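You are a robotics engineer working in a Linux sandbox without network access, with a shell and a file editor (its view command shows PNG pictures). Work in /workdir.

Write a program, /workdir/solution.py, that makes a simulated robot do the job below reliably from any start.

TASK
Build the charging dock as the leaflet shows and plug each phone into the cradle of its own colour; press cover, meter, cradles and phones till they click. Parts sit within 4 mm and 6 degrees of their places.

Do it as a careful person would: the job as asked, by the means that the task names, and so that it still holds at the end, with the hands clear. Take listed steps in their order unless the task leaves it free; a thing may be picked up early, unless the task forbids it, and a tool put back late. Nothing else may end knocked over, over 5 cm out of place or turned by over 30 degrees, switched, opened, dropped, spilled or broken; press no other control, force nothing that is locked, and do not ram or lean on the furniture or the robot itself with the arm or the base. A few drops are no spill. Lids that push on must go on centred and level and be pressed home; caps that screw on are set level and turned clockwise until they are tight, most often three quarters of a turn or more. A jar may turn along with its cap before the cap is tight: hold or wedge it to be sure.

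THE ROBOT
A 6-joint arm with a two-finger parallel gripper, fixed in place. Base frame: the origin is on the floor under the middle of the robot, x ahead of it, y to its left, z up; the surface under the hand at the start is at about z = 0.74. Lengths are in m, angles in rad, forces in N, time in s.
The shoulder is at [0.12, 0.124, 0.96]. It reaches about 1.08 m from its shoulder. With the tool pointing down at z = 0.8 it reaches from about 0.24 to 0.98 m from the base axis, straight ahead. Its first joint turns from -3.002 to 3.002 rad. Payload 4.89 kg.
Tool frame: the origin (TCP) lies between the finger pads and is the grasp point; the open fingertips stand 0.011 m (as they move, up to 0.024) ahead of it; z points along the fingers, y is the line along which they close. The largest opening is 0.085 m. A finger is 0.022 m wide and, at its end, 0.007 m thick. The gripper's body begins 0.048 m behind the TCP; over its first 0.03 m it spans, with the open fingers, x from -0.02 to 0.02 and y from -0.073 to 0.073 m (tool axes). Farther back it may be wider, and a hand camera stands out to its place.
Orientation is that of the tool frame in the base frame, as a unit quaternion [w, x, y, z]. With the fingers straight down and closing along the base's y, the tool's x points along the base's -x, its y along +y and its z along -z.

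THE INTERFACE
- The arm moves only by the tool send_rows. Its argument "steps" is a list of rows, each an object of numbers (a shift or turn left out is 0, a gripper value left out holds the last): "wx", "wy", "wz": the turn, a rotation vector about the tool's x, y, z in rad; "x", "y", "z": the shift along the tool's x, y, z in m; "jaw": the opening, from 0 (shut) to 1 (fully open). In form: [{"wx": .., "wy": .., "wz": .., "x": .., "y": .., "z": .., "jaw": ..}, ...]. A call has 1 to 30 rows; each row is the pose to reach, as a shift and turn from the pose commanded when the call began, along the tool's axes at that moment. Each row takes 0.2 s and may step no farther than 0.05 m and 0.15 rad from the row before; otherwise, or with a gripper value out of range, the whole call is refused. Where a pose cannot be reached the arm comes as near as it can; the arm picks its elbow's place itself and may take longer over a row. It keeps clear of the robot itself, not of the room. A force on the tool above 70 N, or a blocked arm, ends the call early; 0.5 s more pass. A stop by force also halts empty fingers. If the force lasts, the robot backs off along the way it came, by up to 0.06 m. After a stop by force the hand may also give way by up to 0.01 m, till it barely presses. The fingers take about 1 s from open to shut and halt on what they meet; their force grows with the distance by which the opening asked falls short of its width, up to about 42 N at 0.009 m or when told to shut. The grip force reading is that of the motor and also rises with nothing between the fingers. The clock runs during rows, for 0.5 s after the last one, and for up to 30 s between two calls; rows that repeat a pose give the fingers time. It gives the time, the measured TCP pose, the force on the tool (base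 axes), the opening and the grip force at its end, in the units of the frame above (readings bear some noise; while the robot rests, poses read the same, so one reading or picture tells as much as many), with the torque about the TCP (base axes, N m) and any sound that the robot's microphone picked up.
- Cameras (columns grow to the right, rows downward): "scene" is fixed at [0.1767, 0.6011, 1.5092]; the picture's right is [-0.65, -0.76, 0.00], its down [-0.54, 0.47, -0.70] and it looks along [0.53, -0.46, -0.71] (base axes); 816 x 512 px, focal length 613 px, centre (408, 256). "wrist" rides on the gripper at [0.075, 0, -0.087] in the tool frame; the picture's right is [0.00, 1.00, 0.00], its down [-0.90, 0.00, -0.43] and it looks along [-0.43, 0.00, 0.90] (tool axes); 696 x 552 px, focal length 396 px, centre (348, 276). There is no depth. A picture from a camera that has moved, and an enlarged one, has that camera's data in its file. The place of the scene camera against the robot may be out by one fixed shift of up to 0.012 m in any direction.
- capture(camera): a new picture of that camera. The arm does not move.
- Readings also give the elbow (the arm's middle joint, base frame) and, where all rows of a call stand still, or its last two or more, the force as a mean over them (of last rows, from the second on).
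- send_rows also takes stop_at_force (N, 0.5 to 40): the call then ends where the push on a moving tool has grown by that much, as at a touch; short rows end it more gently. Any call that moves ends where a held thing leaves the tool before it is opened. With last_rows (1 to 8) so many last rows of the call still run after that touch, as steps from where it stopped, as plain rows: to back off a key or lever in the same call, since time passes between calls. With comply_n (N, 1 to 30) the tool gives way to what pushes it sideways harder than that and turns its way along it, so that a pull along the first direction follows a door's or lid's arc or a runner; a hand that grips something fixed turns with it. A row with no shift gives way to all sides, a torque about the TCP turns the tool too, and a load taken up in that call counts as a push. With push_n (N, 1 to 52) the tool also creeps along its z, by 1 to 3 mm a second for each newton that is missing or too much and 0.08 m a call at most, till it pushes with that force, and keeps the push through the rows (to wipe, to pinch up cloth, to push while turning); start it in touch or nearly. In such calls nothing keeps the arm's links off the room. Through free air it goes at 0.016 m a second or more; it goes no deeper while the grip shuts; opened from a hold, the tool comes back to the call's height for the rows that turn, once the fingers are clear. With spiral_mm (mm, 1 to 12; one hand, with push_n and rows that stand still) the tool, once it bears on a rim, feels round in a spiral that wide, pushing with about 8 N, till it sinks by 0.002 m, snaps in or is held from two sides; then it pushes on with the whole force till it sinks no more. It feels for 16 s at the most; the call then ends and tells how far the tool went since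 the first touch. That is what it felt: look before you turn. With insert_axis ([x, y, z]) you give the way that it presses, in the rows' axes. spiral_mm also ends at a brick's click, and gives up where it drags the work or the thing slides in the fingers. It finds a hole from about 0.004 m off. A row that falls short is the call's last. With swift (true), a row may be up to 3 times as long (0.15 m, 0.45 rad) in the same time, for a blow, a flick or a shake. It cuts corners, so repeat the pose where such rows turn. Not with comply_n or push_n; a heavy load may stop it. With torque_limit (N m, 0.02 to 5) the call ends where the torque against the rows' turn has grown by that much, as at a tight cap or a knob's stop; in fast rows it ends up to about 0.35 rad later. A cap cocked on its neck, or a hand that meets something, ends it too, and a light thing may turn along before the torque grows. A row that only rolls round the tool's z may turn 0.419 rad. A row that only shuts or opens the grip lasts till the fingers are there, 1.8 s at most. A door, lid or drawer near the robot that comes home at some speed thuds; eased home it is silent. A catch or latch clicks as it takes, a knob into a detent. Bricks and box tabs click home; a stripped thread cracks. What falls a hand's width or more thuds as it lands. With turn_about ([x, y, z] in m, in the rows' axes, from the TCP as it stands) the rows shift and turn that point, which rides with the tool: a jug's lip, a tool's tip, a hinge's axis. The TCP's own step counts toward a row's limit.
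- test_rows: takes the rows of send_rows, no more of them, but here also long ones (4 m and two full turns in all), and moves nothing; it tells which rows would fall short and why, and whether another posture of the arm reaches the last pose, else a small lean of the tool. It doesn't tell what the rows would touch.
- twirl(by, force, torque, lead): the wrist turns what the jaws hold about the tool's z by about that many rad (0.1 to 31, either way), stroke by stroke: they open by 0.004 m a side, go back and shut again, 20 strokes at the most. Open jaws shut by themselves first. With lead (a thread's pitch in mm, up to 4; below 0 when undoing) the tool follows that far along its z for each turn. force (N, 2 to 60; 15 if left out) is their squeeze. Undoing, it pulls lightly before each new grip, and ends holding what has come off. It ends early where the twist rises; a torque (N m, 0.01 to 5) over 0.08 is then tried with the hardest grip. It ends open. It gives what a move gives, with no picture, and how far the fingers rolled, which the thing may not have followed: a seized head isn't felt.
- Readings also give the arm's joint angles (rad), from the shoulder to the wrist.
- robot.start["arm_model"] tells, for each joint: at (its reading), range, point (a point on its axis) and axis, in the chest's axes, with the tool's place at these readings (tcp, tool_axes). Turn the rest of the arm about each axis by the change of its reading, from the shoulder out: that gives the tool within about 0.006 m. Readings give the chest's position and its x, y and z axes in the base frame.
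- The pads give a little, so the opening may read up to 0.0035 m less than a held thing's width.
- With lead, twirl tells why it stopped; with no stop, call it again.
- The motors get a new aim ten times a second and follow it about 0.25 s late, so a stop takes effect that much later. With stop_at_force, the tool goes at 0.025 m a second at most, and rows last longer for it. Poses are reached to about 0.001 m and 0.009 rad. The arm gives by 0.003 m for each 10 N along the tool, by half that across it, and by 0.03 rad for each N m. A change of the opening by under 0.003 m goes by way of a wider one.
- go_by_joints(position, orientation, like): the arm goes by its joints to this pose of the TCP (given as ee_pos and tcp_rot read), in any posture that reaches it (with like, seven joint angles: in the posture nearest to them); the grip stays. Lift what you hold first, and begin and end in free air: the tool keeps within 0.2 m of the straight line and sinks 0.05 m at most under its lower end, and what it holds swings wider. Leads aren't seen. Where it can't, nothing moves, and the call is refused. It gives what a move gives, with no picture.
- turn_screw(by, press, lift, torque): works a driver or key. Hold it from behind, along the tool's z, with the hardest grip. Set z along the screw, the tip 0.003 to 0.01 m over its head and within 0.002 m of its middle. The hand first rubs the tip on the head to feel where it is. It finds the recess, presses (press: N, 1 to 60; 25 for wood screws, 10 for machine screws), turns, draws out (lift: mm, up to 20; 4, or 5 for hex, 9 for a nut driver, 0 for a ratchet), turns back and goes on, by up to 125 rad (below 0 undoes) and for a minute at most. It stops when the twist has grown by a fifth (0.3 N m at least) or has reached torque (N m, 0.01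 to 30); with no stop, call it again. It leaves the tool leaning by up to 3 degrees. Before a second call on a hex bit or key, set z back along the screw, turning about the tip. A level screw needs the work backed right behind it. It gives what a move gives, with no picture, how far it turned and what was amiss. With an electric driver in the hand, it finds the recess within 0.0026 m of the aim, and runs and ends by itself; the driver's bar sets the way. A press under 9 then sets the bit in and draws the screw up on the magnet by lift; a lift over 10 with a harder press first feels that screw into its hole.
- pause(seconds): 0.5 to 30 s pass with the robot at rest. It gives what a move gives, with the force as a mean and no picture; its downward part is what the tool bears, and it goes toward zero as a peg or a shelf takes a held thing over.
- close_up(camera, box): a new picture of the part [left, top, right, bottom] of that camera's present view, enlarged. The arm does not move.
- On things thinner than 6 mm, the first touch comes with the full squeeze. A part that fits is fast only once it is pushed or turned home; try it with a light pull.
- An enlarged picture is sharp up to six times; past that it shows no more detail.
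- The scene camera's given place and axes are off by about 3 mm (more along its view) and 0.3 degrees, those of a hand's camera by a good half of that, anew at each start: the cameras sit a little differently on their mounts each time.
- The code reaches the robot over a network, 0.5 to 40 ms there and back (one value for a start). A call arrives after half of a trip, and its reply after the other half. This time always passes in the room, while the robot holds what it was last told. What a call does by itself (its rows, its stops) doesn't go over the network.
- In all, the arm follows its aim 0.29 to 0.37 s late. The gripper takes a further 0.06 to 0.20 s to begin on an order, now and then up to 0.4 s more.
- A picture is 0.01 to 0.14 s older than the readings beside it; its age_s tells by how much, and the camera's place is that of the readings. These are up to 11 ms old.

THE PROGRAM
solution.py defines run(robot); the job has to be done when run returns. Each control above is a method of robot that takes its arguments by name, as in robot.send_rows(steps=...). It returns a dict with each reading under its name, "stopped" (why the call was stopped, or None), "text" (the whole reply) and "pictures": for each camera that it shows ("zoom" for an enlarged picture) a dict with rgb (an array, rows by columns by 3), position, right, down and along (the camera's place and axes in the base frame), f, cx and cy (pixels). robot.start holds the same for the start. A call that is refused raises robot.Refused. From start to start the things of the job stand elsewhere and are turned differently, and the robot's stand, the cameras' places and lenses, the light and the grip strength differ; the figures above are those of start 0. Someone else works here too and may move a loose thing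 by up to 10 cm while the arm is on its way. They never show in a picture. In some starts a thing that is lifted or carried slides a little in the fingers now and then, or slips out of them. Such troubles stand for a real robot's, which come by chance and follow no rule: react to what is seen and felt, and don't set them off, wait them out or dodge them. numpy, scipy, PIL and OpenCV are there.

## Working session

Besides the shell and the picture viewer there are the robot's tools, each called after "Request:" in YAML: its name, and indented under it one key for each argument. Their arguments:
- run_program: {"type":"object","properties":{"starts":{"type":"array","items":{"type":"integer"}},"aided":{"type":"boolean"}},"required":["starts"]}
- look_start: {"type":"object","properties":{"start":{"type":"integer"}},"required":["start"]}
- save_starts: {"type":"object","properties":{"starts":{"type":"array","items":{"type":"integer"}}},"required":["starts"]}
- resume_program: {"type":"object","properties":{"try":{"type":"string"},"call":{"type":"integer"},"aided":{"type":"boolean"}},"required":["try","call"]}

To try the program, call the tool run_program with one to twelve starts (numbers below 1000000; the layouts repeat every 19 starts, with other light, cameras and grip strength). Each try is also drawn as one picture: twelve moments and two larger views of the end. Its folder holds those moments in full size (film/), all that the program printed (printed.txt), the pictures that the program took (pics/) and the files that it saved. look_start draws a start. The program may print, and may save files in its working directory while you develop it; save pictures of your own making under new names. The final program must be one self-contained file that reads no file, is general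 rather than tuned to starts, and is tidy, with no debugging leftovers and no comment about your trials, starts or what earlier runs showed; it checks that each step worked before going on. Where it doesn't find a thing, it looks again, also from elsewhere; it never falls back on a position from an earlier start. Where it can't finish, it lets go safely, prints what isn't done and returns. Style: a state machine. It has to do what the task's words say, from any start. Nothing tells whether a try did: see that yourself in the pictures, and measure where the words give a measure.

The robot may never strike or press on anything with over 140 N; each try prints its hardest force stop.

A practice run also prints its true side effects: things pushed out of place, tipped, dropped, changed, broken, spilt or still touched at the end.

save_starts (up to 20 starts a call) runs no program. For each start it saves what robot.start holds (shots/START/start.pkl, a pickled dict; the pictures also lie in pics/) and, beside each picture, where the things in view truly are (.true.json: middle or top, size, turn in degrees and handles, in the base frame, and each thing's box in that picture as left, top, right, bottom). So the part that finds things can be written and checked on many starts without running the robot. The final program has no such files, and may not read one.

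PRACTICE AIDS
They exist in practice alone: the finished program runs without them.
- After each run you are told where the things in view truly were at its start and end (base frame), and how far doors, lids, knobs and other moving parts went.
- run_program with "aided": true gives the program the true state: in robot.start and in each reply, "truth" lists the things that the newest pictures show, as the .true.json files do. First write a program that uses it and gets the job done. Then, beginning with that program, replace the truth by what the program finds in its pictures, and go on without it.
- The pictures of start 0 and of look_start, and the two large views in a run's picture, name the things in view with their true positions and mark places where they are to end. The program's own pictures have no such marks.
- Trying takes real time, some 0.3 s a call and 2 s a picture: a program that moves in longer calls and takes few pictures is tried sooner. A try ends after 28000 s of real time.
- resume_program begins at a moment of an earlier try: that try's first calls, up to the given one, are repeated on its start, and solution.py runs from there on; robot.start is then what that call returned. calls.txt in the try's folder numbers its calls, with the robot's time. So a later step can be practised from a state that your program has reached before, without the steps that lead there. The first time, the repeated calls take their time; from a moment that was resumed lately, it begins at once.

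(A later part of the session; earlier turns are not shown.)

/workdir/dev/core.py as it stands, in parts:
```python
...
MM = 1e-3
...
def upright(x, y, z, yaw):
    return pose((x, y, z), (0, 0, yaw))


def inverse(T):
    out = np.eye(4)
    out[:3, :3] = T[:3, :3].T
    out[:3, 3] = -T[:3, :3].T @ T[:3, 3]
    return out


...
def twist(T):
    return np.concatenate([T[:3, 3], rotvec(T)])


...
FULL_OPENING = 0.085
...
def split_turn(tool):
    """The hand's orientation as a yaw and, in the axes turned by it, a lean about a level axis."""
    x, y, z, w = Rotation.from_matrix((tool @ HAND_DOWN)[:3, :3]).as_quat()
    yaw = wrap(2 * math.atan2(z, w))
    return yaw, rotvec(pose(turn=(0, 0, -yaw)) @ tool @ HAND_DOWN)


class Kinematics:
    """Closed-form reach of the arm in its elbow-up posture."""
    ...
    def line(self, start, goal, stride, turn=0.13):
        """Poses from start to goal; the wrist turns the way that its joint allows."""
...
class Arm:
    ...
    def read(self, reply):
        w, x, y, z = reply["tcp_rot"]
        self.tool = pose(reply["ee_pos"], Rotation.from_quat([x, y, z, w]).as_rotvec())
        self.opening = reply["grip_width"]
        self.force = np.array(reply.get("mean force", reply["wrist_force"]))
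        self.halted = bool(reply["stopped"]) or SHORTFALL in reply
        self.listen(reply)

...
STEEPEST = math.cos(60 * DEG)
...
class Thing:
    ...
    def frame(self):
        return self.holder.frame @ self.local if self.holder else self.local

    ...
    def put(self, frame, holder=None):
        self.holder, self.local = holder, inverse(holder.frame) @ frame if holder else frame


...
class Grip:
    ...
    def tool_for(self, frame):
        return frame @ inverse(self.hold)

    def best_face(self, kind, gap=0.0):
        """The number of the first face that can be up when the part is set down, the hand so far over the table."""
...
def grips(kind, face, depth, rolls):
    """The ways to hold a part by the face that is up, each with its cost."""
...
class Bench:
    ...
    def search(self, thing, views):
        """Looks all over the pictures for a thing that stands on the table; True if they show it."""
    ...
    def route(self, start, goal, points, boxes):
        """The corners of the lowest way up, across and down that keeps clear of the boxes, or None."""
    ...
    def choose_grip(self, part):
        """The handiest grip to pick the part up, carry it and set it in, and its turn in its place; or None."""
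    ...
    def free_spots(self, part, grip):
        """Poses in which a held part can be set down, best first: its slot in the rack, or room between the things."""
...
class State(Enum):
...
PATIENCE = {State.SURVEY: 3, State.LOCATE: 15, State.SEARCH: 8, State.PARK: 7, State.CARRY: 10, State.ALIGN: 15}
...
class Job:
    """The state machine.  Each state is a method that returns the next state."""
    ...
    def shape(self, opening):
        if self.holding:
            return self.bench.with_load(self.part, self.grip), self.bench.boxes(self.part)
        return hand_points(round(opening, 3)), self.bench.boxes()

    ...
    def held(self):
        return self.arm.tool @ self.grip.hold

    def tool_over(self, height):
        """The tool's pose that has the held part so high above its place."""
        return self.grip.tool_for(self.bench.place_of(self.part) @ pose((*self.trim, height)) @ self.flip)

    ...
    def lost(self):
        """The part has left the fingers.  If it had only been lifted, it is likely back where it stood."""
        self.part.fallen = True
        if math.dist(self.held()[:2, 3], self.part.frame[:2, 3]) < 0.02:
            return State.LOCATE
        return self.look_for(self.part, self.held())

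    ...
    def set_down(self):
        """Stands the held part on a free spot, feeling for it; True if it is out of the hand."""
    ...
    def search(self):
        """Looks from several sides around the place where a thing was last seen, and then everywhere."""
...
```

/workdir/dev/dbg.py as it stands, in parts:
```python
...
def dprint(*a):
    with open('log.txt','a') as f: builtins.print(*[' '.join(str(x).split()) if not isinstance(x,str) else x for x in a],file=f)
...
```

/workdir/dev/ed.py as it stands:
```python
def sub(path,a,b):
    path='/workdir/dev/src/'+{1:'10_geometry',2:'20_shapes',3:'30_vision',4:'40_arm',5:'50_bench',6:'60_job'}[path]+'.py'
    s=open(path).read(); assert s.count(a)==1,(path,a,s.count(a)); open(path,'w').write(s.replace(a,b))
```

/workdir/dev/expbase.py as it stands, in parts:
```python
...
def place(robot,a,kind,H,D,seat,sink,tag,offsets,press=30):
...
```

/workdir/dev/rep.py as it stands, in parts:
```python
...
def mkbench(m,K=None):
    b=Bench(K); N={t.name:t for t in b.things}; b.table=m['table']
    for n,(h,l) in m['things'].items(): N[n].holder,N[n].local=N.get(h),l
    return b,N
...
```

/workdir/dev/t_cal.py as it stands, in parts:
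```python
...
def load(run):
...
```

View /workdir/runs/035_start114/film.png

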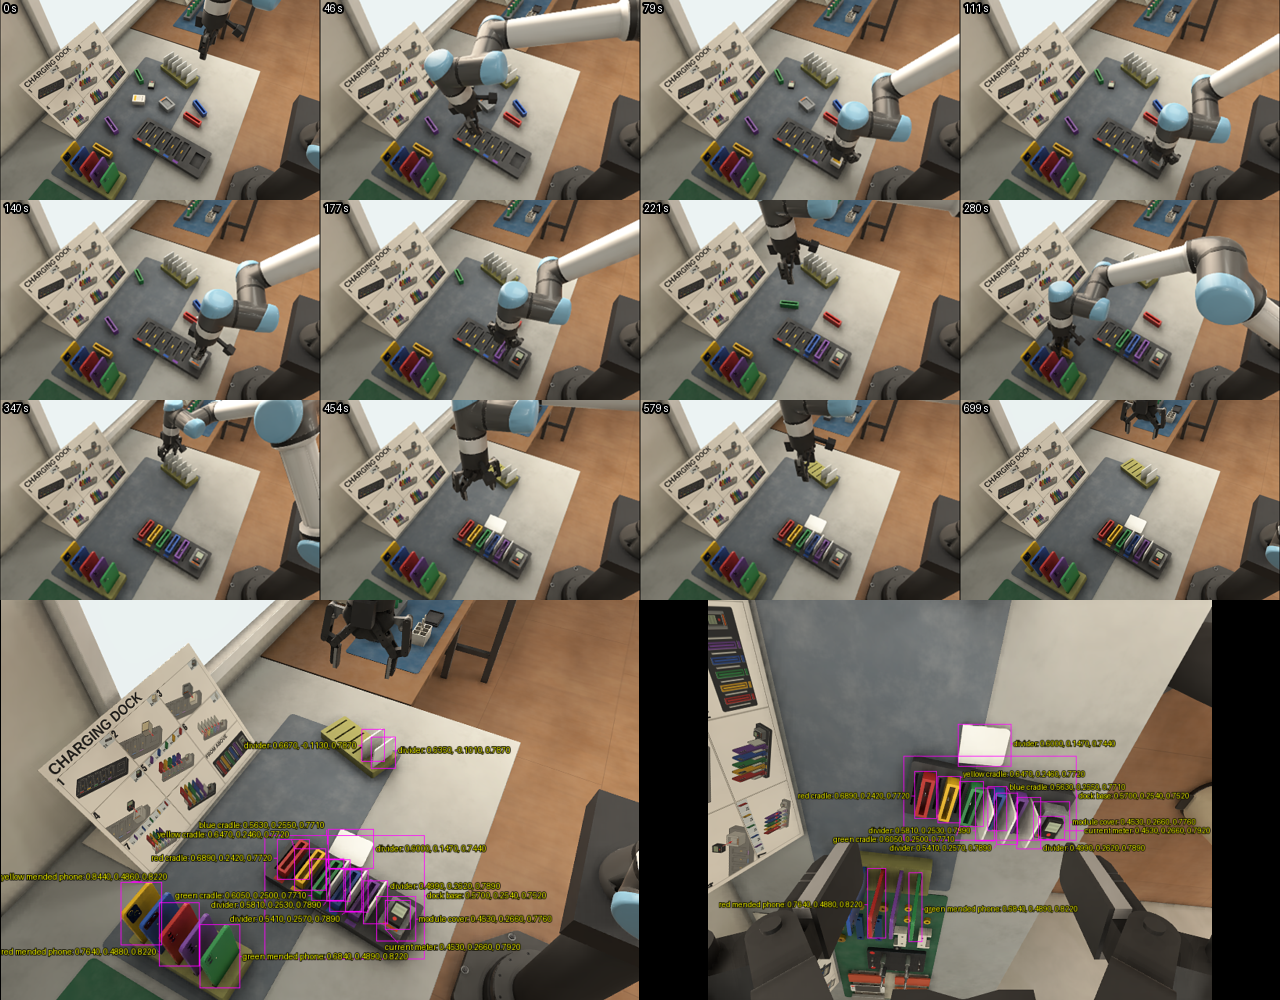

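```bash
cd /workdir/dev && export OMP_NUM_THREADS=1; python t_turn.py 035_start114 311 | tail -22; cat drops.py; for r in 028 029 030 031 032 033 034 035; do python drops.py $r; done 2>&1 | cut -c1-200 | tail -50
```

```text
2.2 3 0.07 yaw 2 [ -0.4 -39.7] True [ 0.3 24.4 -0. ] gap -5.2 table 4.2
2.5 3 0.07 yaw 2 [ -0.4 -39.7] True [ 0.3 22.6 -0. ] gap -9.8 table 7.2
2.5 3 0.07 yaw 2 [ -0.4 -39.7] True [ 0.3 24.6 -0.1] gap -3.9 table 3.8
3.7 3 0.07 yaw -178 [ 0.4 55.1] False [ 0.3 23.7 31.4] gap -8.2 table 4.6
1.3 True True -8 [(True, True, -1), (True, True, -1)]
1.6 True True -9 [(True, True, -1), (True, True, -1)]
1.6 True True -7 [(True, True, 2), (True, True, 7)]
1.9 True True -10 [(True, True, -3), (True, True, -1)]
1.9 True True -6 [(True, True, 3), (True, True, 17)]
2.2 True True -10 [(True, True, -11), (True, True, -11)]
2.2 True True -5 [(True, True, 7), (True, True, 20)]
2.5 True True -10 [(True, True, -11), (True, True, -11)]
2.5 True True -4 [(True, True, 11), (True, True, 20)]
3.7 False False -8 [(True, True, -1), (False, False, -1)]
4.0 False False -7 [(True, True, -1), (False, False, 9)]
4.0 False False -10 [(True, True, -2), (False, False, -1)]
4.3 False False -6 [(True, True, 6), (False, False, 19)]
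4.3 False False -10 [(True, True, -2), (False, False, -1)]
4.6 False False -5 [(True, True, 11), (False, False, 20)]
4.6 False False -10 [(True, True, -8), (False, False, -8)]
4.9 False False -4 [(True, True, 16), (False, False, 20)]
4.9 False False -10 [(True, True, -11), (False, False, -11)]
import sys,re,glob
for f in sorted(glob.glob(f'/workdir/runs/{sys.argv[1]}*/log.txt')):
    print('==',f.split('/')[-2]); out=''
    for l in open(f):
        l=l.strip()
        if m:=re.match(r'\[(\d+) t=\d+\] (\w+) ?(.*)',l):
            if m[2] in('AIM','INSERT','PRESS','CARRY','GRASP','CHECK','PUSH','CALIBRATE'): out+=m[2][0].lower()
            else: out+=' '+m[2][:3]+(m[1] if m[2] in('SEARCH',) else '')
        elif l.startswith('rummage'): out+='('+re.sub(r'\.\d*','',l[l.find('True') if 'True' in l else l.find('False'):]).replace('True','').replace('  ',' ')+')'
        elif l.startswith('DROPPED'): out+=' DROP'
        elif l.startswith('fit') and out.endswith('LOC'): out+='%s/%s'%(l.split()[1],l.split()[-5][1:])
        elif l.startswith('grip w') and 'askew' in l: out+='*'
        elif l.startswith('RESULT'): print(out[:int(sys.argv[2]) if len(sys.argv)>2 else 700],'\n  ->',l[:60]); out=''
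    print(out[:700])
== 032_start96
 SURc LOCm001/.99gc ALIaipc LOCm007/.97gc ALIaipc LOCm013/.65gc ALIaicpc LOCm021/.83gc ALIaipc LOCm027/.98gc ALIaipc LOCm033/.99gc ALIaipc LOCm039/.97gc ALIaipc LOCm045/.99gc ALIaipc LOCm051/.98gc ALI
== 032_start97
 SURc LOCm001/.87gc ALIaipc LOCm007/.96gc ALIaipc LOCm013/.90g LOCm014/.01 SEA74 LOCm015/.95g LOCm016/.95g SUR LOCm017/.96g LOCm018/.97g LOCm019/.96g SUR LOCm020/.96g LOCm021/.95g LOCm022/.96g SUR LOC
== 032_start98
 SURc LOCm001/.99gc ALIaipc LOCm007/.98gc ALIaipc LOCm013/.82gc ALIaicpc LOCm021/.99gc ALIaipc LOCm027/.99gc ALIaipc LOCm033/.99gc ALIaipc LOCm039/.99gc ALIaipc LOCm045/.99gc ALIaipc LOCm051/.97gc ALI
== 032_start99
 SURc LOCm001/.99gc ALIaipc LOCm007/.98gc ALIaipc LOCm013/.81gc ALIaicpc LOCm021/.97gc ALIaipc LOCm027/.89gc ALIaipc LOCm033/.99gc ALIaipc LOCm039/.93gc ALIaipc LOCm045/.97gc ALIaipc LOCm051/.98gc ALI
== 033_start105
 SURc LOCm001/.99gc ALIaipc LOCm007/.83gc ALIaipc LOCm013/.87gc ALIaicpc LOCm021/.97gc ALIaipc LOCm027/.97gc ALIaipc LOCm033/.90gc ALIaipc LOCm039/.99gc ALIaipc LOCm045/.89gc ALIaipc LOCm051/.97gc ALI
== 033_start106
 SURc LOCm001/.99gc ALIaipc LOCm007/.98gc ALIaipc LOCm013/.86gc ALIaicpc LOCm021/.85gc ALIaipc LOCm027/.98gc ALIaipc LOCm033/.92gc ALIaipc LOCm039/.98gc ALIaipc LOCm045/.98gc ALIaipc LOCm051/.98gc ALI
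== 033_start107
 SURc LOCm001/.97gc ALIaipc LOCm007/.98gc ALIaipc LOCm013/.90gc ALIaicpc LOCm021/.95*g PAR LOCm022/.91gc ALIaipc LOCm028/.86gc ALIaipc LOCm034/.96gc ALIaipc LOCm040/.98gc ALIaipc LOCm046/.99gc ALIaipc
== 033_start108
 SURc LOCm001/.99gc ALIaipc LOCm007/.02 SEA43 LOCm008/.98gc ALIaipc LOCm014/.94gc ALIaiaicpc LOCm022/.79gc ALIaipc LOCm028/.99gc ALIaipc LOCm034/.98gc ALIaipc LOCm040/.83gc ALIaipc LOCm046/.94gc ALIai
== 033_start109
 SURc LOCm001/.98gc ALIaipc LOCm007/.98gc ALIaipc LOCm013/.97gc ALIaicpc LOCm021/.98gc ALIaipc LOCm027/.96gc ALIaipc LOCm033/.99gc ALIaipc LOCm039/.97gc ALIaipc LOCm045/.89gc ALIaipc LOCm051/.91gc ALI
== 033_start110
 SURc LOCm001/.99gc ALIaipc LOCm007/.03 SEA43 LOCm008/.98gc ALIaipc LOCm014/.97gc ALIaicpc LOCm022/.99gc ALIaipc LOCm028/.92gc ALIaipc LOCm034/.99gc ALIaipc LOCm040/.96gc ALIaipc LOCm046/.99gc ALIaipc
== 033_start111
 SURc LOCm001/.99gc SEA28( [701 211 757] [ 2 -1 -100 ]) LOCm002/.10*g PAR LOC
== 033_start112
 SURc LOCm001/.99gc ALIaipc LOCm007/.98gc ALIaipc LOCm013/.89g LOCm014/.00 SEA75 LOCm015/.65gc ALIaicpc LOCm023/.94gc ALIaipc LOCm029/.99gc ALIaipc LOCm035/.99gc ALIaipc LOCm041/.99gc ALIaipc LOCm047/
== 033_start113
 SURc LOCm001/.99g LOCm002/.02 SEA29 LOCm003/.99gc ALIaipc LOCm009/.93gc ALIaipc LOCm015/.88gc ALIaicpc LOCm023/.99gc ALIaipc LOCm029/.95gc ALIaipc LOCm035/.94gc ALIaipc LOCm041/.99gc ALIaipc LOCm047/
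== 033_start97
 SURc LOCm001/.87gc ALIaipc LOCm007/.98g LOCm008/.98gc ALIaipc LOCm014/.90gc SEA79( [631 313 749] [ -9 -11 98]) LOCm015/.63gc ALIaicpc LOCm023/.81gc ALIaipc LOCm029/.99gc ALIaipc LOCm035/.95gc ALIaiai
== 034_start111
 SURc LOCm001/.99g LOCm002/.99 LOCm003/.99gc ALIaipc LOCm009/.94gc ALIaipc LOCm015/.96gc ALIaicpc LOCm023/.99gc ALIaipc LOCm029/.99gc ALIaic LOCm035/.99gc ALIaipc LOCm041/.99gc ALIaipc LOCm047/.99gc A
== 035_start114
 SURc LOCm001/.99gc ALIaipc LOCm007/.98gc ALIaipc LOCm013/.96gc ALIaicpc LOCm021/.94gc ALIaipc LOCm027/.99gc ALIaipc LOCm033/.99gc SEA136( [747 113 756] [-14 -1 98]) LOCm034/.50gc ALIaipc LOCm041/.97*
== 035_start115
 SURc LOCm001/.99gc SEA28( [750 109 755] [ -1 0 100 ]) LOCm002/.99gc ALIaipc LOCm008/.97gc ALIaipc LOCm014/.58 SEA87 LOCm015/.58gc ALIaicpc LOCm023/.83gc ALIaipc LOCm029/.99gc ALIaipc LOCm035/.99gc AL
== 035_start116
 SURc LOCm001/.84gc ALIaipc LOCm007/.98gc ALIaipc LOCm013/.95gc ALIaicpc LOCm021/.87gc ALIaipc LOCm027/.99gc ALIaipc LOCm033/.94gc ALIaipc LOCm039/.97gc ALIaipc LOCm045/.94gc ALIaipc LOCm051/.98gc ALI
== 035_start117
 SURc LOCm001/.99gc ALIaipc LOCm007/.97gc ALIaipc LOCm013/.96gc ALIaicpc LOCm021/.99gc ALIaipc LOCm027/.99gc ALIaipc LOCm033/.87gc ALIaipc LOCm039/.99gc ALIaipc LOCm045/.97gc ALIaipc LOCm051/.96gc ALI
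== 035_start118
 SURc LOCm001/.99gc ALIaipc LOCm007/.98gc ALIaipc LOCm013/.76gc ALIaicpc LOCm021/.97gc ALIaipc LOCm027/.94gc ALIaipc LOCm033/.99gc ALIaipc LOCm039/.99gc ALIaipc LOCm045/.99gc ALIaipc LOCm051/.98gc ALI
== 035_start119
 SURc LOCm001/.01 SEA22 LOCm002/.99gc ALIaipc LOCm008/.98gc ALIaipc LOCm014/.89gc ALIaicpc LOCm022/.97gc ALIaipc LOCm028/.99gc ALIaipc LOCm034/.99gc ALIaipc LOCm040/.94gc ALIaipc LOCm046/.98gc ALIaipc
== 035_start120
 SURc LOCm001/.99gc ALIaipc LOCm007/.92gc ALIaipc LOCm013/.82gc ALIaicpc LOCm021/.86gc ALIaipc LOCm027/.95gc ALIaipc LOCm033/.92gc ALIaipc LOCm039/.88gc ALI SEA159cpc LOCm045/.94gc ALIaipc LOCm051/.87
== 035_start121
 SURc LOCm001/.99gc ALIaipc LOCm007/.96gc ALIaipc LOCm013/.82gc ALIaicpc LOCm021/.93gc ALIaipc LOCm027/.99gc ALIaipc LOCm033/.37 SEA138 LOCm034/.93gc ALIaipc LOCm040/.97gc ALIaipc LOCm046/.97gc ALIaip
== 035_start122
 SURc LOCm001/.77gc ALIaipc LOCm007/.98gc ALIaipc LOCm013/.87gc ALIaicpc LOCm021/.98gc ALIaipc LOCm027/.99gc ALIaipc LOCm033/.99gc ALIaipc LOCm039/.99gc ALIaipc LOCm045/.99gc ALIaipc LOCm051/.98gc ALI
== 035_start123
 SURc LOCm001/.95gc ALIaipc LOCm007/.98gc LOCm008/.98gc ALIaipc LOCm014/.83gc ALIaicpc LOCm022/.89gc ALIaipcpc LOCm030/.96gc ALIaipc LOCm036/.98gc ALIaipc LOCm042/.96gc ALIaipc LOCm048/.99gc ALIaipc L
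```

```bash
cd /workdir/dev && cat exp11.py; cat want.py; cat rep.py; cat mk.sh; ls
```

```text
WANT=globals().get('WANT') or ('power module','cover','meter','purple cradle','blue cradle','green cradle','yellow cradle','red cradle')
X={'skip':set(),'dropped':set()}
def _xc(s):
    if s.holding: return State.CARRY
    part=next((p for p in s.bench.parts if p not in s.done and p.name in WANT and p not in X['skip'] and p.base not in X['skip']),None)
    if part is not s.part:
        if s.part: dprint('  RESULT',s.part.name,'done' if s.part in s.done else 'FAILED',{k.name:v for k,v in s.visits.items() if k.name in('LOCATE','SEARCH','PARK','ALIGN')})
        s.part,s.visits,s.arm.sounds=part,Counter(),Counter()
    if part is None: return State.FINISH
    return State.LOCATE if part.known else State.SURVEY
Job.choose=_xc
_fin=Job.finish
def _xf(s):
    if s.part is None: return _fin(s)
    if s.holding: s.set_down()
    if s.holding: return _fin(s)
    X['skip'].add(s.part); return State.CHOOSE
Job.finish=_xf
PATIENCE[State.SURVEY]=1
_car=Job.carry
def _xk(s):
    p=s.part
    if p in X['dropped'] or p.name in globals().get('KEEP',()): return _car(s)
    X['dropped'].add(p); rng=np.random.default_rng(int(abs(p.frame[0,3])*1e6))
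    h,l=p.holder,p.local; p.put(p.frame); fs=Grip.best_face; Grip.best_face=lambda *a:0
    spots=list(itertools.islice(s.bench.free_spots(p,s.grip),60)); Grip.best_face=fs; p.holder,p.local=h,l
    for k in range(60):
        spot=spots[rng.integers(len(spots))]; a=rng.choice([0,math.pi/2,math.pi,-math.pi/2])+rng.normal()*0.15
        if p.kind is CRADLE or p.kind.size[0]<0.01: a=rng.choice([math.pi/2,-math.pi/2])
        ang=rng.uniform(1.0,1.2) if p.kind.size[0]>0.01 else 0.4
        f=shifted(spot@p.kind.turned(ang*np.array([math.cos(a),math.sin(a),0])),UP*(0.06 if p.kind.size[0]>0.01 else 0.012))
        t=s.grip.tool_for(f)
        if s.arm.kinematics.reaches(t) and s.bench.clearance([t],*s.shape(0.08),0.01)>0.005 and s.go(t):
            s.arm.set_opening(0.085); s.holding=False; s.rise(0.05); dprint('  DROPPED',p.name,f[:3,3]*1000)
            p.fallen=True
            return s.look_for(p,f)
    return _car(s)
Job.carry=_xk
WANT=('power module','cover','meter','purple cradle','blue cradle','divider 1','divider 2','divider 3','purple phone','blue phone'); KEEP=('power module','cover','purple cradle','blue cradle')
import pickle,glob,os
from core import *
np.set_printoptions(suppress=True,linewidth=170,precision=1)
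def stream(f):
    if not os.path.exists(f): return
    with open(f,'rb') as h:
        while 1:
            try: yield pickle.load(h)
            except EOFError: return
def mkbox(p): return Box(p[0],-p[1],p[1])
@lru_cache
def picmap(run):
    calls=[int(l.split()[0]) for l in open(run+'/calls.txt') if 'capture' in l or 'close_up' in l]
    pics=sorted(glob.glob(run+'/pics/*.png'),key=lambda p:int(os.path.basename(p).split('_')[0]))[2:]
    return dict(zip(calls[::-1],pics[::-1]))
def img(run,n): return cv2.imread(picmap(run)[n])[...,::-1]
def mkview(run,d):
    v=View(dict(rgb=img(run,d['nums'][0]),f=d['focal'],cx=d['centre'][0]+.5,cy=d['centre'][1]+.5),d['camera'],[mkbox(b) for b in d['blinds']],d['white'])
    v.layers+=[img(run,n).astype(np.float32) for n in d['nums'][1:]]
    return v
def mkbench(m,K=None):
    b=Bench(K); N={t.name:t for t in b.things}; b.table=m['table']
    for n,(h,l) in m['things'].items(): N[n].holder,N[n].local=N.get(h),l
    return b,N
def measures(pat,sel):
    for run in sorted(glob.glob(f'/workdir/runs/{pat}')):
        for m in stream(run+'/measures.pkl'):
            if sel(m): m['run']=run; yield m
def truth(run): return dict(stream(run+'/truth.pkl'))
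def draw(view,edges,frame,bl=()):
    im=np.clip(view.rgb,0,255).astype(np.uint8).copy()
    for u in view.outline(edges,frame,bl)[1]: cv2.circle(im,(int(u[0]*16),int(u[1]*16)),14,(255,0,255),-1,cv2.LINE_AA,4)
    return im
cd /workdir/dev; cat src/*.py > core.py; cat core.py dbg.py "$@" > ../solution.py; python -m py_compile ../solution.py
col.py
core.py
data.py
dbg.py
drops.py
e1.py
e2.py
e3.py
e4.py
e5.py
e6.py
e7.py
e8.py
e_tmp.py
ed.py
exp1.py
exp10.py
exp11.py
exp12.py
exp2.py
exp3.py
exp4.py
exp5.py
exp6.py
exp7.py
exp8.py
exp9.py
expbase.py
fitlib.py
geo.py
geo2.py
gr.py
grip.pkl
leaf.py
mk.sh
mont.py
mot.py
pokes.py
pops.py
press.sh
rep.py
sheet.py
src
src_v1
src_v2
src_v3
src_v4
src_v5
src_v6
src_v7
stats.py
summ.py
survey2.py
t71.py
t_aim.py
t_cal.py
t_cal2.py
t_find.py
t_flip.py
t_flip2.py
t_held.py
t_lean.py
t_look.py
t_map.py
t_meas.py
t_ph.py
t_plan.py
t_poke.py
t_prof.py
t_rack.py
t_rum.py
t_s53.py
t_s53b.py
t_slide.py
t_stock2.py
t_tmp.py
t_tones.py
t_tum.py
t_turn.py
t_var.py
views0.pkl
want.py
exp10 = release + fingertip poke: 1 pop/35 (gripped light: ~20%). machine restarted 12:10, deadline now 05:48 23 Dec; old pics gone
Latch pulls part to NOMINAL pose at snap (released phone leans 4deg, top 10mm off, jumps upright). New flow: release -> CHECK -> PUSH(poke) -> CHECK
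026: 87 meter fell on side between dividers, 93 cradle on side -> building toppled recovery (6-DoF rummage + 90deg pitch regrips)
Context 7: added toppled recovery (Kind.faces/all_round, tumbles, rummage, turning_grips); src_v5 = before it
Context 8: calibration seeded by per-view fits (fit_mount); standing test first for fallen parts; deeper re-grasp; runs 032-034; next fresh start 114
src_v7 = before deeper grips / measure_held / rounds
```

```bash
cd /workdir/dev && cat > t_drops.py <<'E'
import sys,re,glob
tot=0
for f in sorted(glob.glob('/workdir/runs/0[23]*/log.txt')):
    run=f.split('/')[-2]
    if int(run[:3])<int(sys.argv[1]): continue
    L=[l.strip() for l in open(f)]
    if any(l.startswith(('DROPPED','RESULT')) for l in L): continue
    tot+=1
    part=st=None;t0=0
    for i,l in enumerate(L):
        if m:=re.match(r'\[(\d+) t=(\d+)\] (\w+) ?(.*)',l):
            st=m[3]; part=m[4] or part
        elif 'left the tool' in l:
            row=re.search(r'row (\d+)',l)
            nxt=[x for x in L[i+1:i+12] if x.startswith(('[','recover','rummage'))]
            res=[x[:90] for x in nxt if 'True' in x][:1]
            print(run,part,st,'row',row and row[1],'thud'*('thud' in l),nxt[0].split(']')[-1][:8] if nxt else '',res)
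print(tot,'runs')
E
python t_drops.py 24
```

```text
024_start75 green cradle CARRY row 7   SEARCH ['recover green cradle True None [657. 200.9 769.8]']
024_start79 power module GRASP row 4   LOCATE  []
024_start79 red phone GRASP row 4   LOCATE  []
026_start87 meter CARRY row 10   SEARCH []
026_start89 green cradle CARRY row 10   SEARCH ['recover green cradle True None [812.8 8.1 770.3]']
026_start93 yellow cradle CARRY row 13   SEARCH []
026_start94 divider 2 GRASP row 4   LOCATE  []
026_start94 blue phone GRASP row 4   LOCATE  []
032_start101 power module CARRY row 3   LOCATE  []
032_start101 red cradle CARRY row 12   SEARCH ['rummage red cradle 6 True [822.6 148.3 756.3] [-16.7 0.4 98.6]']
033_start111 power module CARRY row 15   SEARCH ['rummage power module 6 True [701. 211. 757.] [ 2.3 -1.6 -100. ]']
033_start113 red phone GRASP row 4   LOCATE  []
033_start97 cover GRASP row 4   LOCATE  []
033_start97 meter CARRY row 8 thud  SEARCH ['rummage meter 6 True [631.8 313.6 749.9] [ -9.2 -11.6 98.9]']
033_start97 blue phone GRASP row 4   LOCATE  []
034_start111 power module GRASP row 4   LOCATE  []
035_start114 green cradle CARRY row 17   SEARCH ['rummage green cradle 6 True [747.9 113.1 756.2] [-14.6 -1.9 98.9]']
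035_start114 divider 4 CARRY row 16 thud  SEARCH ['rummage divider 4 6 True [599.9 147.2 745.4] [99.9 -0.6 -4.2]']
035_start115 power module CARRY row 12   SEARCH ['rummage power module 6 True [750.8 109.5 755.5] [ -1.7 0.2 100. ]']
035_start120 yellow cradle ALIGN row 1   SEARCH ['recover yellow cradle True dock [689.5 272.3 786.3]']
035_start123 cover CARRY row 3   LOCATE  []
035_start123 divider 2 CARRY row 14 thud  SEARCH ['rummage divider 2 6 True [478.9 80. 743.9] [-100. 1.6 -0.4]']
035_start123 yellow phone GRASP row 4   LOCATE  []
51 runs
```

```bash
cd /workdir/dev && cp -r src src_v8 && cat > e_tmp.py <<'E'
from ed import sub
sub(5,'''        if width > FULL_OPENING - 0.010:''','''        if width > FULL_OPENING - 0.004:''')
sub(5,'''    """The ways to hold a toppled part: a block is set down nearer to upright, a plate goes straight to its place."""
    depth = face.size[2] - 0.3 * MM if face.size[2] < 0.01 else 0.7 * min(face.size[2], kind.height, 26 * MM)
    for cost, grip in grips(kind, face, depth, [0]):
        if kind.size[0] < 0.01:
            if grip.hold[2, 2] < -STEEPEST:
                yield cost, grip
        elif (number := grip.best_face(kind, 2.5 * MM)) is not None:
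            yield cost + 10 * ((number + 1) // 2), replace(grip, askew=True)
''','''    """The ways to hold a toppled part.

    A block is set down nearer to upright.  A plate goes straight to its place, or first to where there is room.
    """
    flat = face.size[2] < 0.01
    depth = face.size[2] - 0.3 * MM if flat else 0.7 * min(face.size[2], kind.height, 26 * MM)
    for cost, grip in grips(kind, face, depth, [0]):
        if kind.size[0] < 0.01 and grip.hold[2, 2] < -STEEPEST:
            yield cost, grip
        if (number := grip.best_face(kind, 0 if flat else 2.5 * MM)) is not None:
            yield cost + 10 * ((number + 1) // 2), replace(grip, askew=True)
''')
E
python e_tmp.py && cat > exp13.py <<'E'
WANT=globals().get('WANT'); KEEP=globals().get('KEEP',())
X={'skip':set(),'dropped':set()}
def _xc(s):
    if s.holding: return State.CARRY
    part=next((p for p in s.bench.parts if p not in s.done and p.name in WANT and p not in X['skip'] and p.base not in X['skip']),None)
    if part is not s.part:
        if s.part and s.part in X['dropped']: dprint('  RESULT',s.part.name,'done' if s.part in s.done else 'FAILED',{k.name:v for k,v in s.visits.items() if k.name in('LOCATE','SEARCH','PARK','ALIGN')})
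        s.part,s.visits,s.arm.sounds=part,Counter(),Counter()
    if part is None: return State.FINISH
    return State.LOCATE if part.known else State.SURVEY
Job.choose=_xc
_fin=Job.finish
def _xf(s):
    if s.part is None: return _fin(s)
    if s.holding: s.set_down()
    if s.holding: return _fin(s)
    X['skip'].add(s.part); return State.CHOOSE
Job.finish=_xf
PATIENCE[State.SURVEY]=1; PATIENCE[State.SEARCH]=4
_car=Job.carry
def _xk(s):
    p=s.part; a=s.arm
    if p in X['dropped'] or p.name in KEEP: return _car(s)
    X['dropped'].add(p); rng=np.random.default_rng(int(abs(p.frame[0,3])*1e6))
    cs=s.bench.route(a.aim,s.tool_over(p.kind.sink+p.kind.hover),*s.shape(a.opening))
    P=[]
    for g in cs: P+=P[-1:]+a.kinematics.line(P[-1] if P else a.aim,g,0.04)
    P=(P+P[-1:]*2)[:30]
    k=int(rng.integers(min(4,len(P)-3),len(P)-2)); P=P[:k+2]
    rows=[dict(zip(("x","y","z","wx","wy","wz"),map(float,twist(inverse(a.aim)@T)))) for T in P]
    for r in rows[k:]: r['jaw']=min(1,(s.grip.width+0.008)/0.085)
    a.read(a.robot.send_rows(steps=rows)); a.aim=a.tool if a.halted else P[-1]
    s.holding=False; dprint('  DROPPED',p.name,k,len(P),s.held()[:3,3]*1000)
    return s.lost()
Job.carry=_xk
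E
cat > want.py <<'E'
KEEP=('purple cradle','blue cradle','green cradle','yellow cradle','red cradle'); WANT=KEEP+tuple('divider %d'%k for k in range(1,7))
E
sh mk.sh want.py exp13.py; OMP_NUM_THREADS=1 python - <<'E'
from rep import *
import time
m=pickle.load(open('/workdir/runs/035_start114/state311.pkl','rb')); K=Kinematics(m['start']); b,N=mkbench(m,K); p=N[m['part']]; p.fallen=True
t=time.time(); g,f=b.choose_grip(p); print(time.time()-t,g.width,g.askew,split_turn(g.tool_for(p.frame)))
s=next(b.free_spots(p,g)); print(s[:3,3]*1000); p.put(s)
t=time.time(); g,f=b.choose_grip(p); print(time.time()-t,g.width,g.askew,split_turn(g.tool_for(p.frame)))
E
```

```text
0.2918064594268799 0.08 True (-1.543113471946569, array([ 0., -0.,  0.]))
[535.   16.7 743.2]
0.19903564453125 0.07 False (0.8130810182457759, array([ 0. , -0.7,  0. ]))
```

Request:
run_program:
  starts: [19,22,25,28,31,34]
  aided: true

```text
start 19: the program ran to its end; ended at 686 s after 408 calls; force stops 0; side effects: wd leaf4 is still touched; picture: runs/036_start19/film.png
truly, at the start (base frame, m): dock base middle [0.571, 0.254, 0.752], turned 174.0 degrees; power module middle [0.802, 0.115, 0.756], turned 114.0 degrees; divider middle [0.635, -0.101, 0.787], turned -21.0 degrees; divider middle [0.667, -0.113, 0.787], turned -21.0 degrees; divider middle [0.697, -0.125, 0.787], turned -21.0 degrees; divider middle [0.727, -0.136, 0.787], turned -21.0 degrees; divider middle [0.754, -0.146, 0.787], turned -21.0 degrees; divider middle [0.784, -0.158, 0.787], turned -21.0 degrees; module cover middle [0.676, 0.079, 0.756], turned 67.0 degrees; current meter middle [0.798, 0.001, 0.75], turned 19.0 degrees; red cradle middle [0.544, 0.098, 0.754], turned -103.0 degrees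; red mended phone middle [0.764, 0.488, 0.822], turned 179.0 degrees; yellow cradle middle [0.799, 0.398, 0.756], turned -93.0 degrees; yellow mended phone middle [0.844, 0.486, 0.822], turned 179.0 degrees; green cradle middle [0.877, -0.012, 0.756], turned -130.0 degrees; green mended phone middle [0.684, 0.489, 0.822], turned 179.0 degrees
truly, at the end (base frame, m): dock base middle [0.57, 0.254, 0.752], turned 174.0 degrees; power module middle [0.802, 0.115, 0.756], turned 114.0 degrees; divider middle [0.636, -0.101, 0.787], turned -21.0 degrees; divider middle [0.667, -0.113, 0.787], turned -21.0 degrees; divider middle [0.697, -0.125, 0.787], turned -21.0 degrees; divider middle [0.58, 0.226, 0.787], turned 174.0 degrees; divider middle [0.536, 0.257, 0.92], turned -7.0 degrees; divider middle [0.614, 0.005, 0.744], turned 171.0 degrees; module cover middle [0.676, 0.079, 0.756], turned 67.0 degrees; current meter middle [0.798, 0.001, 0.75], turned 19.0 degrees; red cradle middle [0.688, 0.242, 0.772], turned -6.0 degrees; red mended phone middle [0.764, 0.488, 0.822], turned 179.0 degrees; yellow cradle middle [0.647, 0.246, 0.772], turned -6.0 degrees; yellow mended phone middle [0.844, 0.486, 0.822], turned 179.0 degrees; green cradle middle [0.605, 0.25, 0.771], turned -6.0 degrees; green mended phone middle [0.684, 0.489, 0.822], turned 179.0 degrees
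Not done: power module, cover, meter, divider 1, divider 3, divider 4, divider 5, divider 6, purple phone, blue phone, green phone, yellow phone, red phone

start 22: the program ran to its end; ended at 1147 s after 629 calls; force stops 1, the hardest at 70 N; side effects: none; picture: runs/036_start22/film.png
truly, at the start (base frame, m): dock base middle [0.663, -0.353, 0.753], turned -91.0 degrees; power module middle [0.817, -0.433, 0.756], turned -14.0 degrees; divider middle [0.523, -0.718, 0.786], turned 9.0 degrees; divider middle [0.558, -0.712, 0.786], turned 9.0 degrees; divider middle [0.59, -0.707, 0.786], turned 9.0 degrees; divider middle [0.618, -0.703, 0.787], turned 9.0 degrees; divider middle [0.65, -0.698, 0.787], turned 9.0 degrees; divider middle [0.681, -0.693, 0.787], turned 9.0 degrees; module cover middle [0.5, -0.474, 0.754], turned 32.0 degrees; current meter middle [0.709, -0.569, 0.75], turned -1.0 degrees; red cradle middle [0.52, -0.248, 0.754], turned -163.0 degrees; red mended phone middle [0.68, -0.125, 0.822], turned 177.0 degrees; yellow cradle middle [0.506, -0.093, 0.754], turned 43.0 degrees; yellow mended phone middle [0.76, -0.129, 0.822], turned 177.0 degrees; green cradle middle [0.597, -0.583, 0.756], turned -86.0 degrees; green mended phone middle [0.6, -0.122, 0.822], turned 177.0 degrees
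truly, at the end (base frame, m): dock base middle [0.662, -0.353, 0.753], turned -91.0 degrees; power module middle [0.824, -0.434, 0.756], turned -3.0 degrees; divider middle [0.673, -0.205, 0.773], turned 89.0 degrees; divider middle [0.662, -0.381, 0.79], turned -91.0 degrees; divider middle [0.598, -0.568, 0.744], turned 124.0 degrees; divider middle [0.666, -0.24, 0.796], turned -91.0 degrees; divider middle [0.663, -0.199, 0.778], turned 89.0 degrees; divider middle [0.678, -0.201, 0.774], turned -91.0 degrees; module cover middle [0.5, -0.474, 0.754], turned 32.0 degrees; current meter middle [0.709, -0.569, 0.75], turned -1.0 degrees; red cradle middle [0.664, -0.234, 0.773], turned -91.0 degrees; red mended phone middle [0.679, -0.125, 0.822], turned 177.0 degrees; yellow cradle middle [0.664, -0.276, 0.773], turned 89.0 degrees; yellow mended phone middle [0.76, -0.129, 0.822], turned 177.0 degrees; green cradle middle [0.663, -0.318, 0.772], turned -91.0 degrees; green mended phone middle [0.6, -0.122, 0.822], turned 177.0 degrees
Not done: power module, cover, meter, divider 1, divider 3, divider 5, purple phone, blue phone, green phone, yellow phone, red phone

start 25: the program ran to its end; ended at 1368 s after 688 calls; force stops 1, the hardest at 70 N; side effects: none; picture: runs/036_start25/film.png
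truly, at the start (base frame, m): dock base middle [0.69, 0.195, 0.753], turned -90.0 degrees; power module middle [0.527, 0.16, 0.754], turned -98.0 degrees; divider middle [0.636, -0.045, 0.787], turned -16.0 degrees; divider middle [0.67, -0.055, 0.787], turned -16.0 degrees; divider middle [0.701, -0.063, 0.787], turned -16.0 degrees; divider middle [0.731, -0.072, 0.787], turned -16.0 degrees; divider middle [0.759, -0.08, 0.787], turned -16.0 degrees; divider middle [0.79, -0.088, 0.787], turned -16.0 degrees; module cover middle [0.889, -0.096, 0.756], turned 114.0 degrees; current meter middle [0.823, -0.216, 0.748], turned 5.0 degrees; red cradle middle [0.873, 0.082, 0.756], turned -15.0 degrees; red mended phone middle [0.638, 0.437, 0.821], turned -179.0 degrees; yellow cradle middle [0.871, 0.289, 0.756], turned -66.0 degrees; yellow mended phone middle [0.718, 0.438, 0.822], turned -179.0 degrees; green cradle middle [0.531, 0.254, 0.754], turned -47.0 degrees; green mended phone middle [0.558, 0.436, 0.821], turned -179.0 degrees
truly, at the end (base frame, m): dock base middle [0.689, 0.195, 0.753], turned -90.0 degrees; power module middle [0.527, 0.16, 0.754], turned -98.0 degrees; divider middle [0.628, -0.065, 0.796], turned -16.0 degrees; divider middle [0.688, 0.016, 0.767], turned 74.0 degrees; divider middle [0.689, 0.334, 0.79], turned 90.0 degrees; divider middle [0.764, 0.001, 0.744], turned -8.0 degrees; divider middle [0.853, -0.006, 0.744], turned 167.0 degrees; divider middle [0.689, 0.125, 0.79], turned -90.0 degrees; module cover middle [0.889, -0.096, 0.756], turned 114.0 degrees; current meter middle [0.823, -0.216, 0.748], turned 5.0 degrees; red cradle middle [0.689, 0.314, 0.772], turned -90.0 degrees; red mended phone middle [0.638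, 0.437, 0.821], turned -179.0 degrees; yellow cradle middle [0.689, 0.272, 0.772], turned -90.0 degrees; yellow mended phone middle [0.718, 0.438, 0.822], turned -179.0 degrees; green cradle middle [0.689, 0.23, 0.772], turned -90.0 degrees; green mended phone middle [0.558, 0.436, 0.821], turned -179.0 degrees
Not done: power module, cover, meter, divider 2, divider 3, divider 5, purple phone, blue phone, green phone, yellow phone, red phone

start 28: the program ran to its end; ended at 1024 s after 529 calls; force stops 2, the hardest at 70 N; side effects: none; picture: runs/036_start28/film.png
truly, at the start (base frame, m): dock base middle [0.427, 0.284, 0.752], turned 0.0 degrees; power module middle [0.384, 0.177, 0.754], turned 37.0 degrees; divider middle [0.512, -0.048, 0.787], turned -29.0 degrees; divider middle [0.542, -0.065, 0.787], turned -29.0 degrees; divider middle [0.57, -0.08, 0.787], turned -29.0 degrees; divider middle [0.598, -0.096, 0.787], turned -29.0 degrees; divider middle [0.624, -0.11, 0.787], turned -29.0 degrees; divider middle [0.652, -0.125, 0.787], turned -29.0 degrees; module cover middle [0.699, 0.143, 0.756], turned 125.0 degrees; current meter middle [0.393, -0.036, 0.748], turned 167.0 degrees; red cradle middle [0.48, 0.114, 0.756], turned -14.0 degrees; red mended phone middle [0.54, 0.419, 0.821], turned 179.0 degrees; yellow cradle middle [0.698, 0.494, 0.756], turned -172.0 degrees; yellow mended phone middle [0.62, 0.419, 0.822], turned 179.0 degrees; green cradle middle [0.555, 0.074, 0.756], turned -142.0 degrees; green mended phone middle [0.46, 0.42, 0.821], turned 179.0 degrees
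truly, at the end (base frame, m): dock base middle [0.426, 0.284, 0.752], turned 0.0 degrees; power module middle [0.383, 0.177, 0.754], turned 37.0 degrees; divider middle [0.511, -0.047, 0.787], turned -29.0 degrees; divider middle [0.356, 0.053, 0.742], turned -145.0 degrees; divider middle [0.534, -0.034, 0.801], turned -29.0 degrees; divider middle [0.408, 0.284, 0.789], turned 0.0 degrees; divider middle [0.451, 0.284, 0.789], turned 0.0 degrees; divider middle [0.492, 0.284, 0.789], turned -180.0 degrees; module cover middle [0.699, 0.143, 0.756], turned 125.0 degrees; current meter middle [0.393, -0.036, 0.748], turned 167.0 degrees; red cradle middle [0.306, 0.283, 0.77], turned 0.0 degrees; red mended phone middle [0.54, 0.419, 0.821], turned 179.0 degrees; yellow cradle middle [0.348, 0.283, 0.771], turned 180.0 degrees; yellow mended phone middle [0.62, 0.419, 0.822], turned 179.0 degrees; green cradle middle [0.39, 0.283, 0.771], turned 0.0 degrees; green mended phone middle [0.46, 0.42, 0.821], turned 179.0 degrees
Not done: power module, cover, meter, divider 4, divider 5, divider 6, purple phone, blue phone, green phone, yellow phone, red phone

start 31: the program ran to its end; ended at 1321 s after 686 calls; force stops 0; side effects: wd leaf1 is still touched; wd leaf2 is still touched; picture: runs/036_start31/film.png
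truly, at the start (base frame, m): dock base middle [0.5, 0.17, 0.752], turned 66.0 degrees; power module middle [0.823, 0.023, 0.756], turned -51.0 degrees; divider middle [0.506, -0.098, 0.786], turned 8.0 degrees; divider middle [0.541, -0.093, 0.786], turned 8.0 degrees; divider middle [0.572, -0.089, 0.786], turned 8.0 degrees; divider middle [0.601, -0.085, 0.786], turned 8.0 degrees; divider middle [0.633, -0.08, 0.787], turned 8.0 degrees; divider middle [0.664, -0.076, 0.787], turned 8.0 degrees; module cover middle [0.771, -0.204, 0.755], turned 57.0 degrees; current meter middle [0.815, 0.142, 0.75], turned -12.0 degrees; red cradle middle [0.693, 0.244, 0.756], turned 17.0 degrees; red mended phone middle [0.68, 0.46, 0.822], turned 180.0 degrees; yellow cradle middle [0.478, 0.444, 0.754], turned -159.0 degrees; yellow mended phone middle [0.76, 0.46, 0.822], turned 180.0 degrees; green cradle middle [0.805, 0.253, 0.756], turned -23.0 degrees; green mended phone middle [0.6, 0.46, 0.822], turned 180.0 degrees
truly, at the end (base frame, m): dock base middle [0.499, 0.17, 0.752], turned 65.0 degrees; power module middle [0.823, 0.023, 0.756], turned -51.0 degrees; divider middle [0.528, 0.234, 0.79], turned -115.0 degrees; divider middle [0.495, 0.167, 0.935], turned 69.0 degrees; divider middle [0.508, 0.166, 0.933], turned 69.0 degrees; divider middle [0.521, 0.147, 0.787], turned 55.0 degrees; divider middle [0.634, -0.081, 0.787], turned 11.0 degrees; divider middle [0.665, -0.075, 0.787], turned 11.0 degrees; module cover middle [0.771, -0.204, 0.755], turned 57.0 degrees; current meter middle [0.815, 0.142, 0.75], turned -12.0 degrees; red cradle middle [0.449, 0.062, 0.77], turned 65.0 degrees; red mended phone middle [0.68, 0.46, 0.822], turned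 180.0 degrees; yellow cradle middle [0.467, 0.1, 0.771], turned 65.0 degrees; yellow mended phone middle [0.76, 0.46, 0.822], turned 180.0 degrees; green cradle middle [0.485, 0.14, 0.771], turned -115.0 degrees; green mended phone middle [0.6, 0.46, 0.822], turned 180.0 degrees
Not done: power module, cover, meter, divider 2, divider 4, divider 5, divider 6, purple phone, blue phone, green phone, yellow phone, red phone

start 34: the program ran to its end; ended at 1120 s after 548 calls; force stops 0; side effects: none; picture: runs/036_start34/film.png
truly, at the start (base frame, m): dock base middle [0.59, 0.095, 0.753], turned -90.0 degrees; power module middle [0.749, 0.036, 0.756], turned -149.0 degrees; divider middle [0.415, -0.227, 0.785], turned 2.0 degrees; divider middle [0.45, -0.225, 0.785], turned 2.0 degrees; divider middle [0.482, -0.224, 0.786], turned 2.0 degrees; divider middle [0.511, -0.223, 0.786], turned 2.0 degrees; divider middle [0.543, -0.222, 0.787], turned 2.0 degrees; divider middle [0.575, -0.221, 0.787], turned 2.0 degrees; module cover middle [0.731, -0.066, 0.756], turned -71.0 degrees; current meter middle [0.461, 0.11, 0.748], turned 59.0 degrees; red cradle middle [0.681, 0.129, 0.756], turned 175.0 degrees; red mended phone middle [0.644, 0.37, 0.822], turned -178.0 degrees; yellow cradle middle [0.717, 0.249, 0.756], turned -108.0 degrees; yellow mended phone middle [0.724, 0.372, 0.822], turned -178.0 degrees; green cradle middle [0.388, 0.091, 0.754], turned 150.0 degrees; green mended phone middle [0.565, 0.367, 0.822], turned -178.0 degrees
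truly, at the end (base frame, m): dock base middle [0.588, 0.095, 0.753], turned -90.0 degrees; power module middle [0.749, 0.036, 0.756], turned -149.0 degrees; divider middle [0.589, 0.15, 0.79], turned 90.0 degrees; divider middle [0.46, -0.133, 0.742], turned 1.0 degrees; divider middle [0.41, -0.053, 0.742], turned -16.0 degrees; divider middle [0.59, 0.283, 0.744], turned -179.0 degrees; divider middle [0.263, 0.182, 0.742], turned -141.0 degrees; divider middle [0.776, 0.168, 0.744], turned -141.0 degrees; module cover middle [0.731, -0.066, 0.756], turned -71.0 degrees; current meter middle [0.461, 0.11, 0.748], turned 59.0 degrees; red cradle middle [0.588, 0.214, 0.772], turned 90.0 degrees; red mended phone middle [0.644, 0.37, 0.822], turned -178.0 degrees; yellow cradle middle [0.588, 0.172, 0.772], turned -90.0 degrees; yellow mended phone middle [0.724, 0.372, 0.822], turned -178.0 degrees; green cradle middle [0.588, 0.13, 0.772], turned 90.0 degrees; green mended phone middle [0.565, 0.367, 0.822], turned -178.0 degrees
Not done: power module, cover, meter, divider 2, divider 5, divider 6, purple phone, blue phone, green phone, yellow phone, red phone
```

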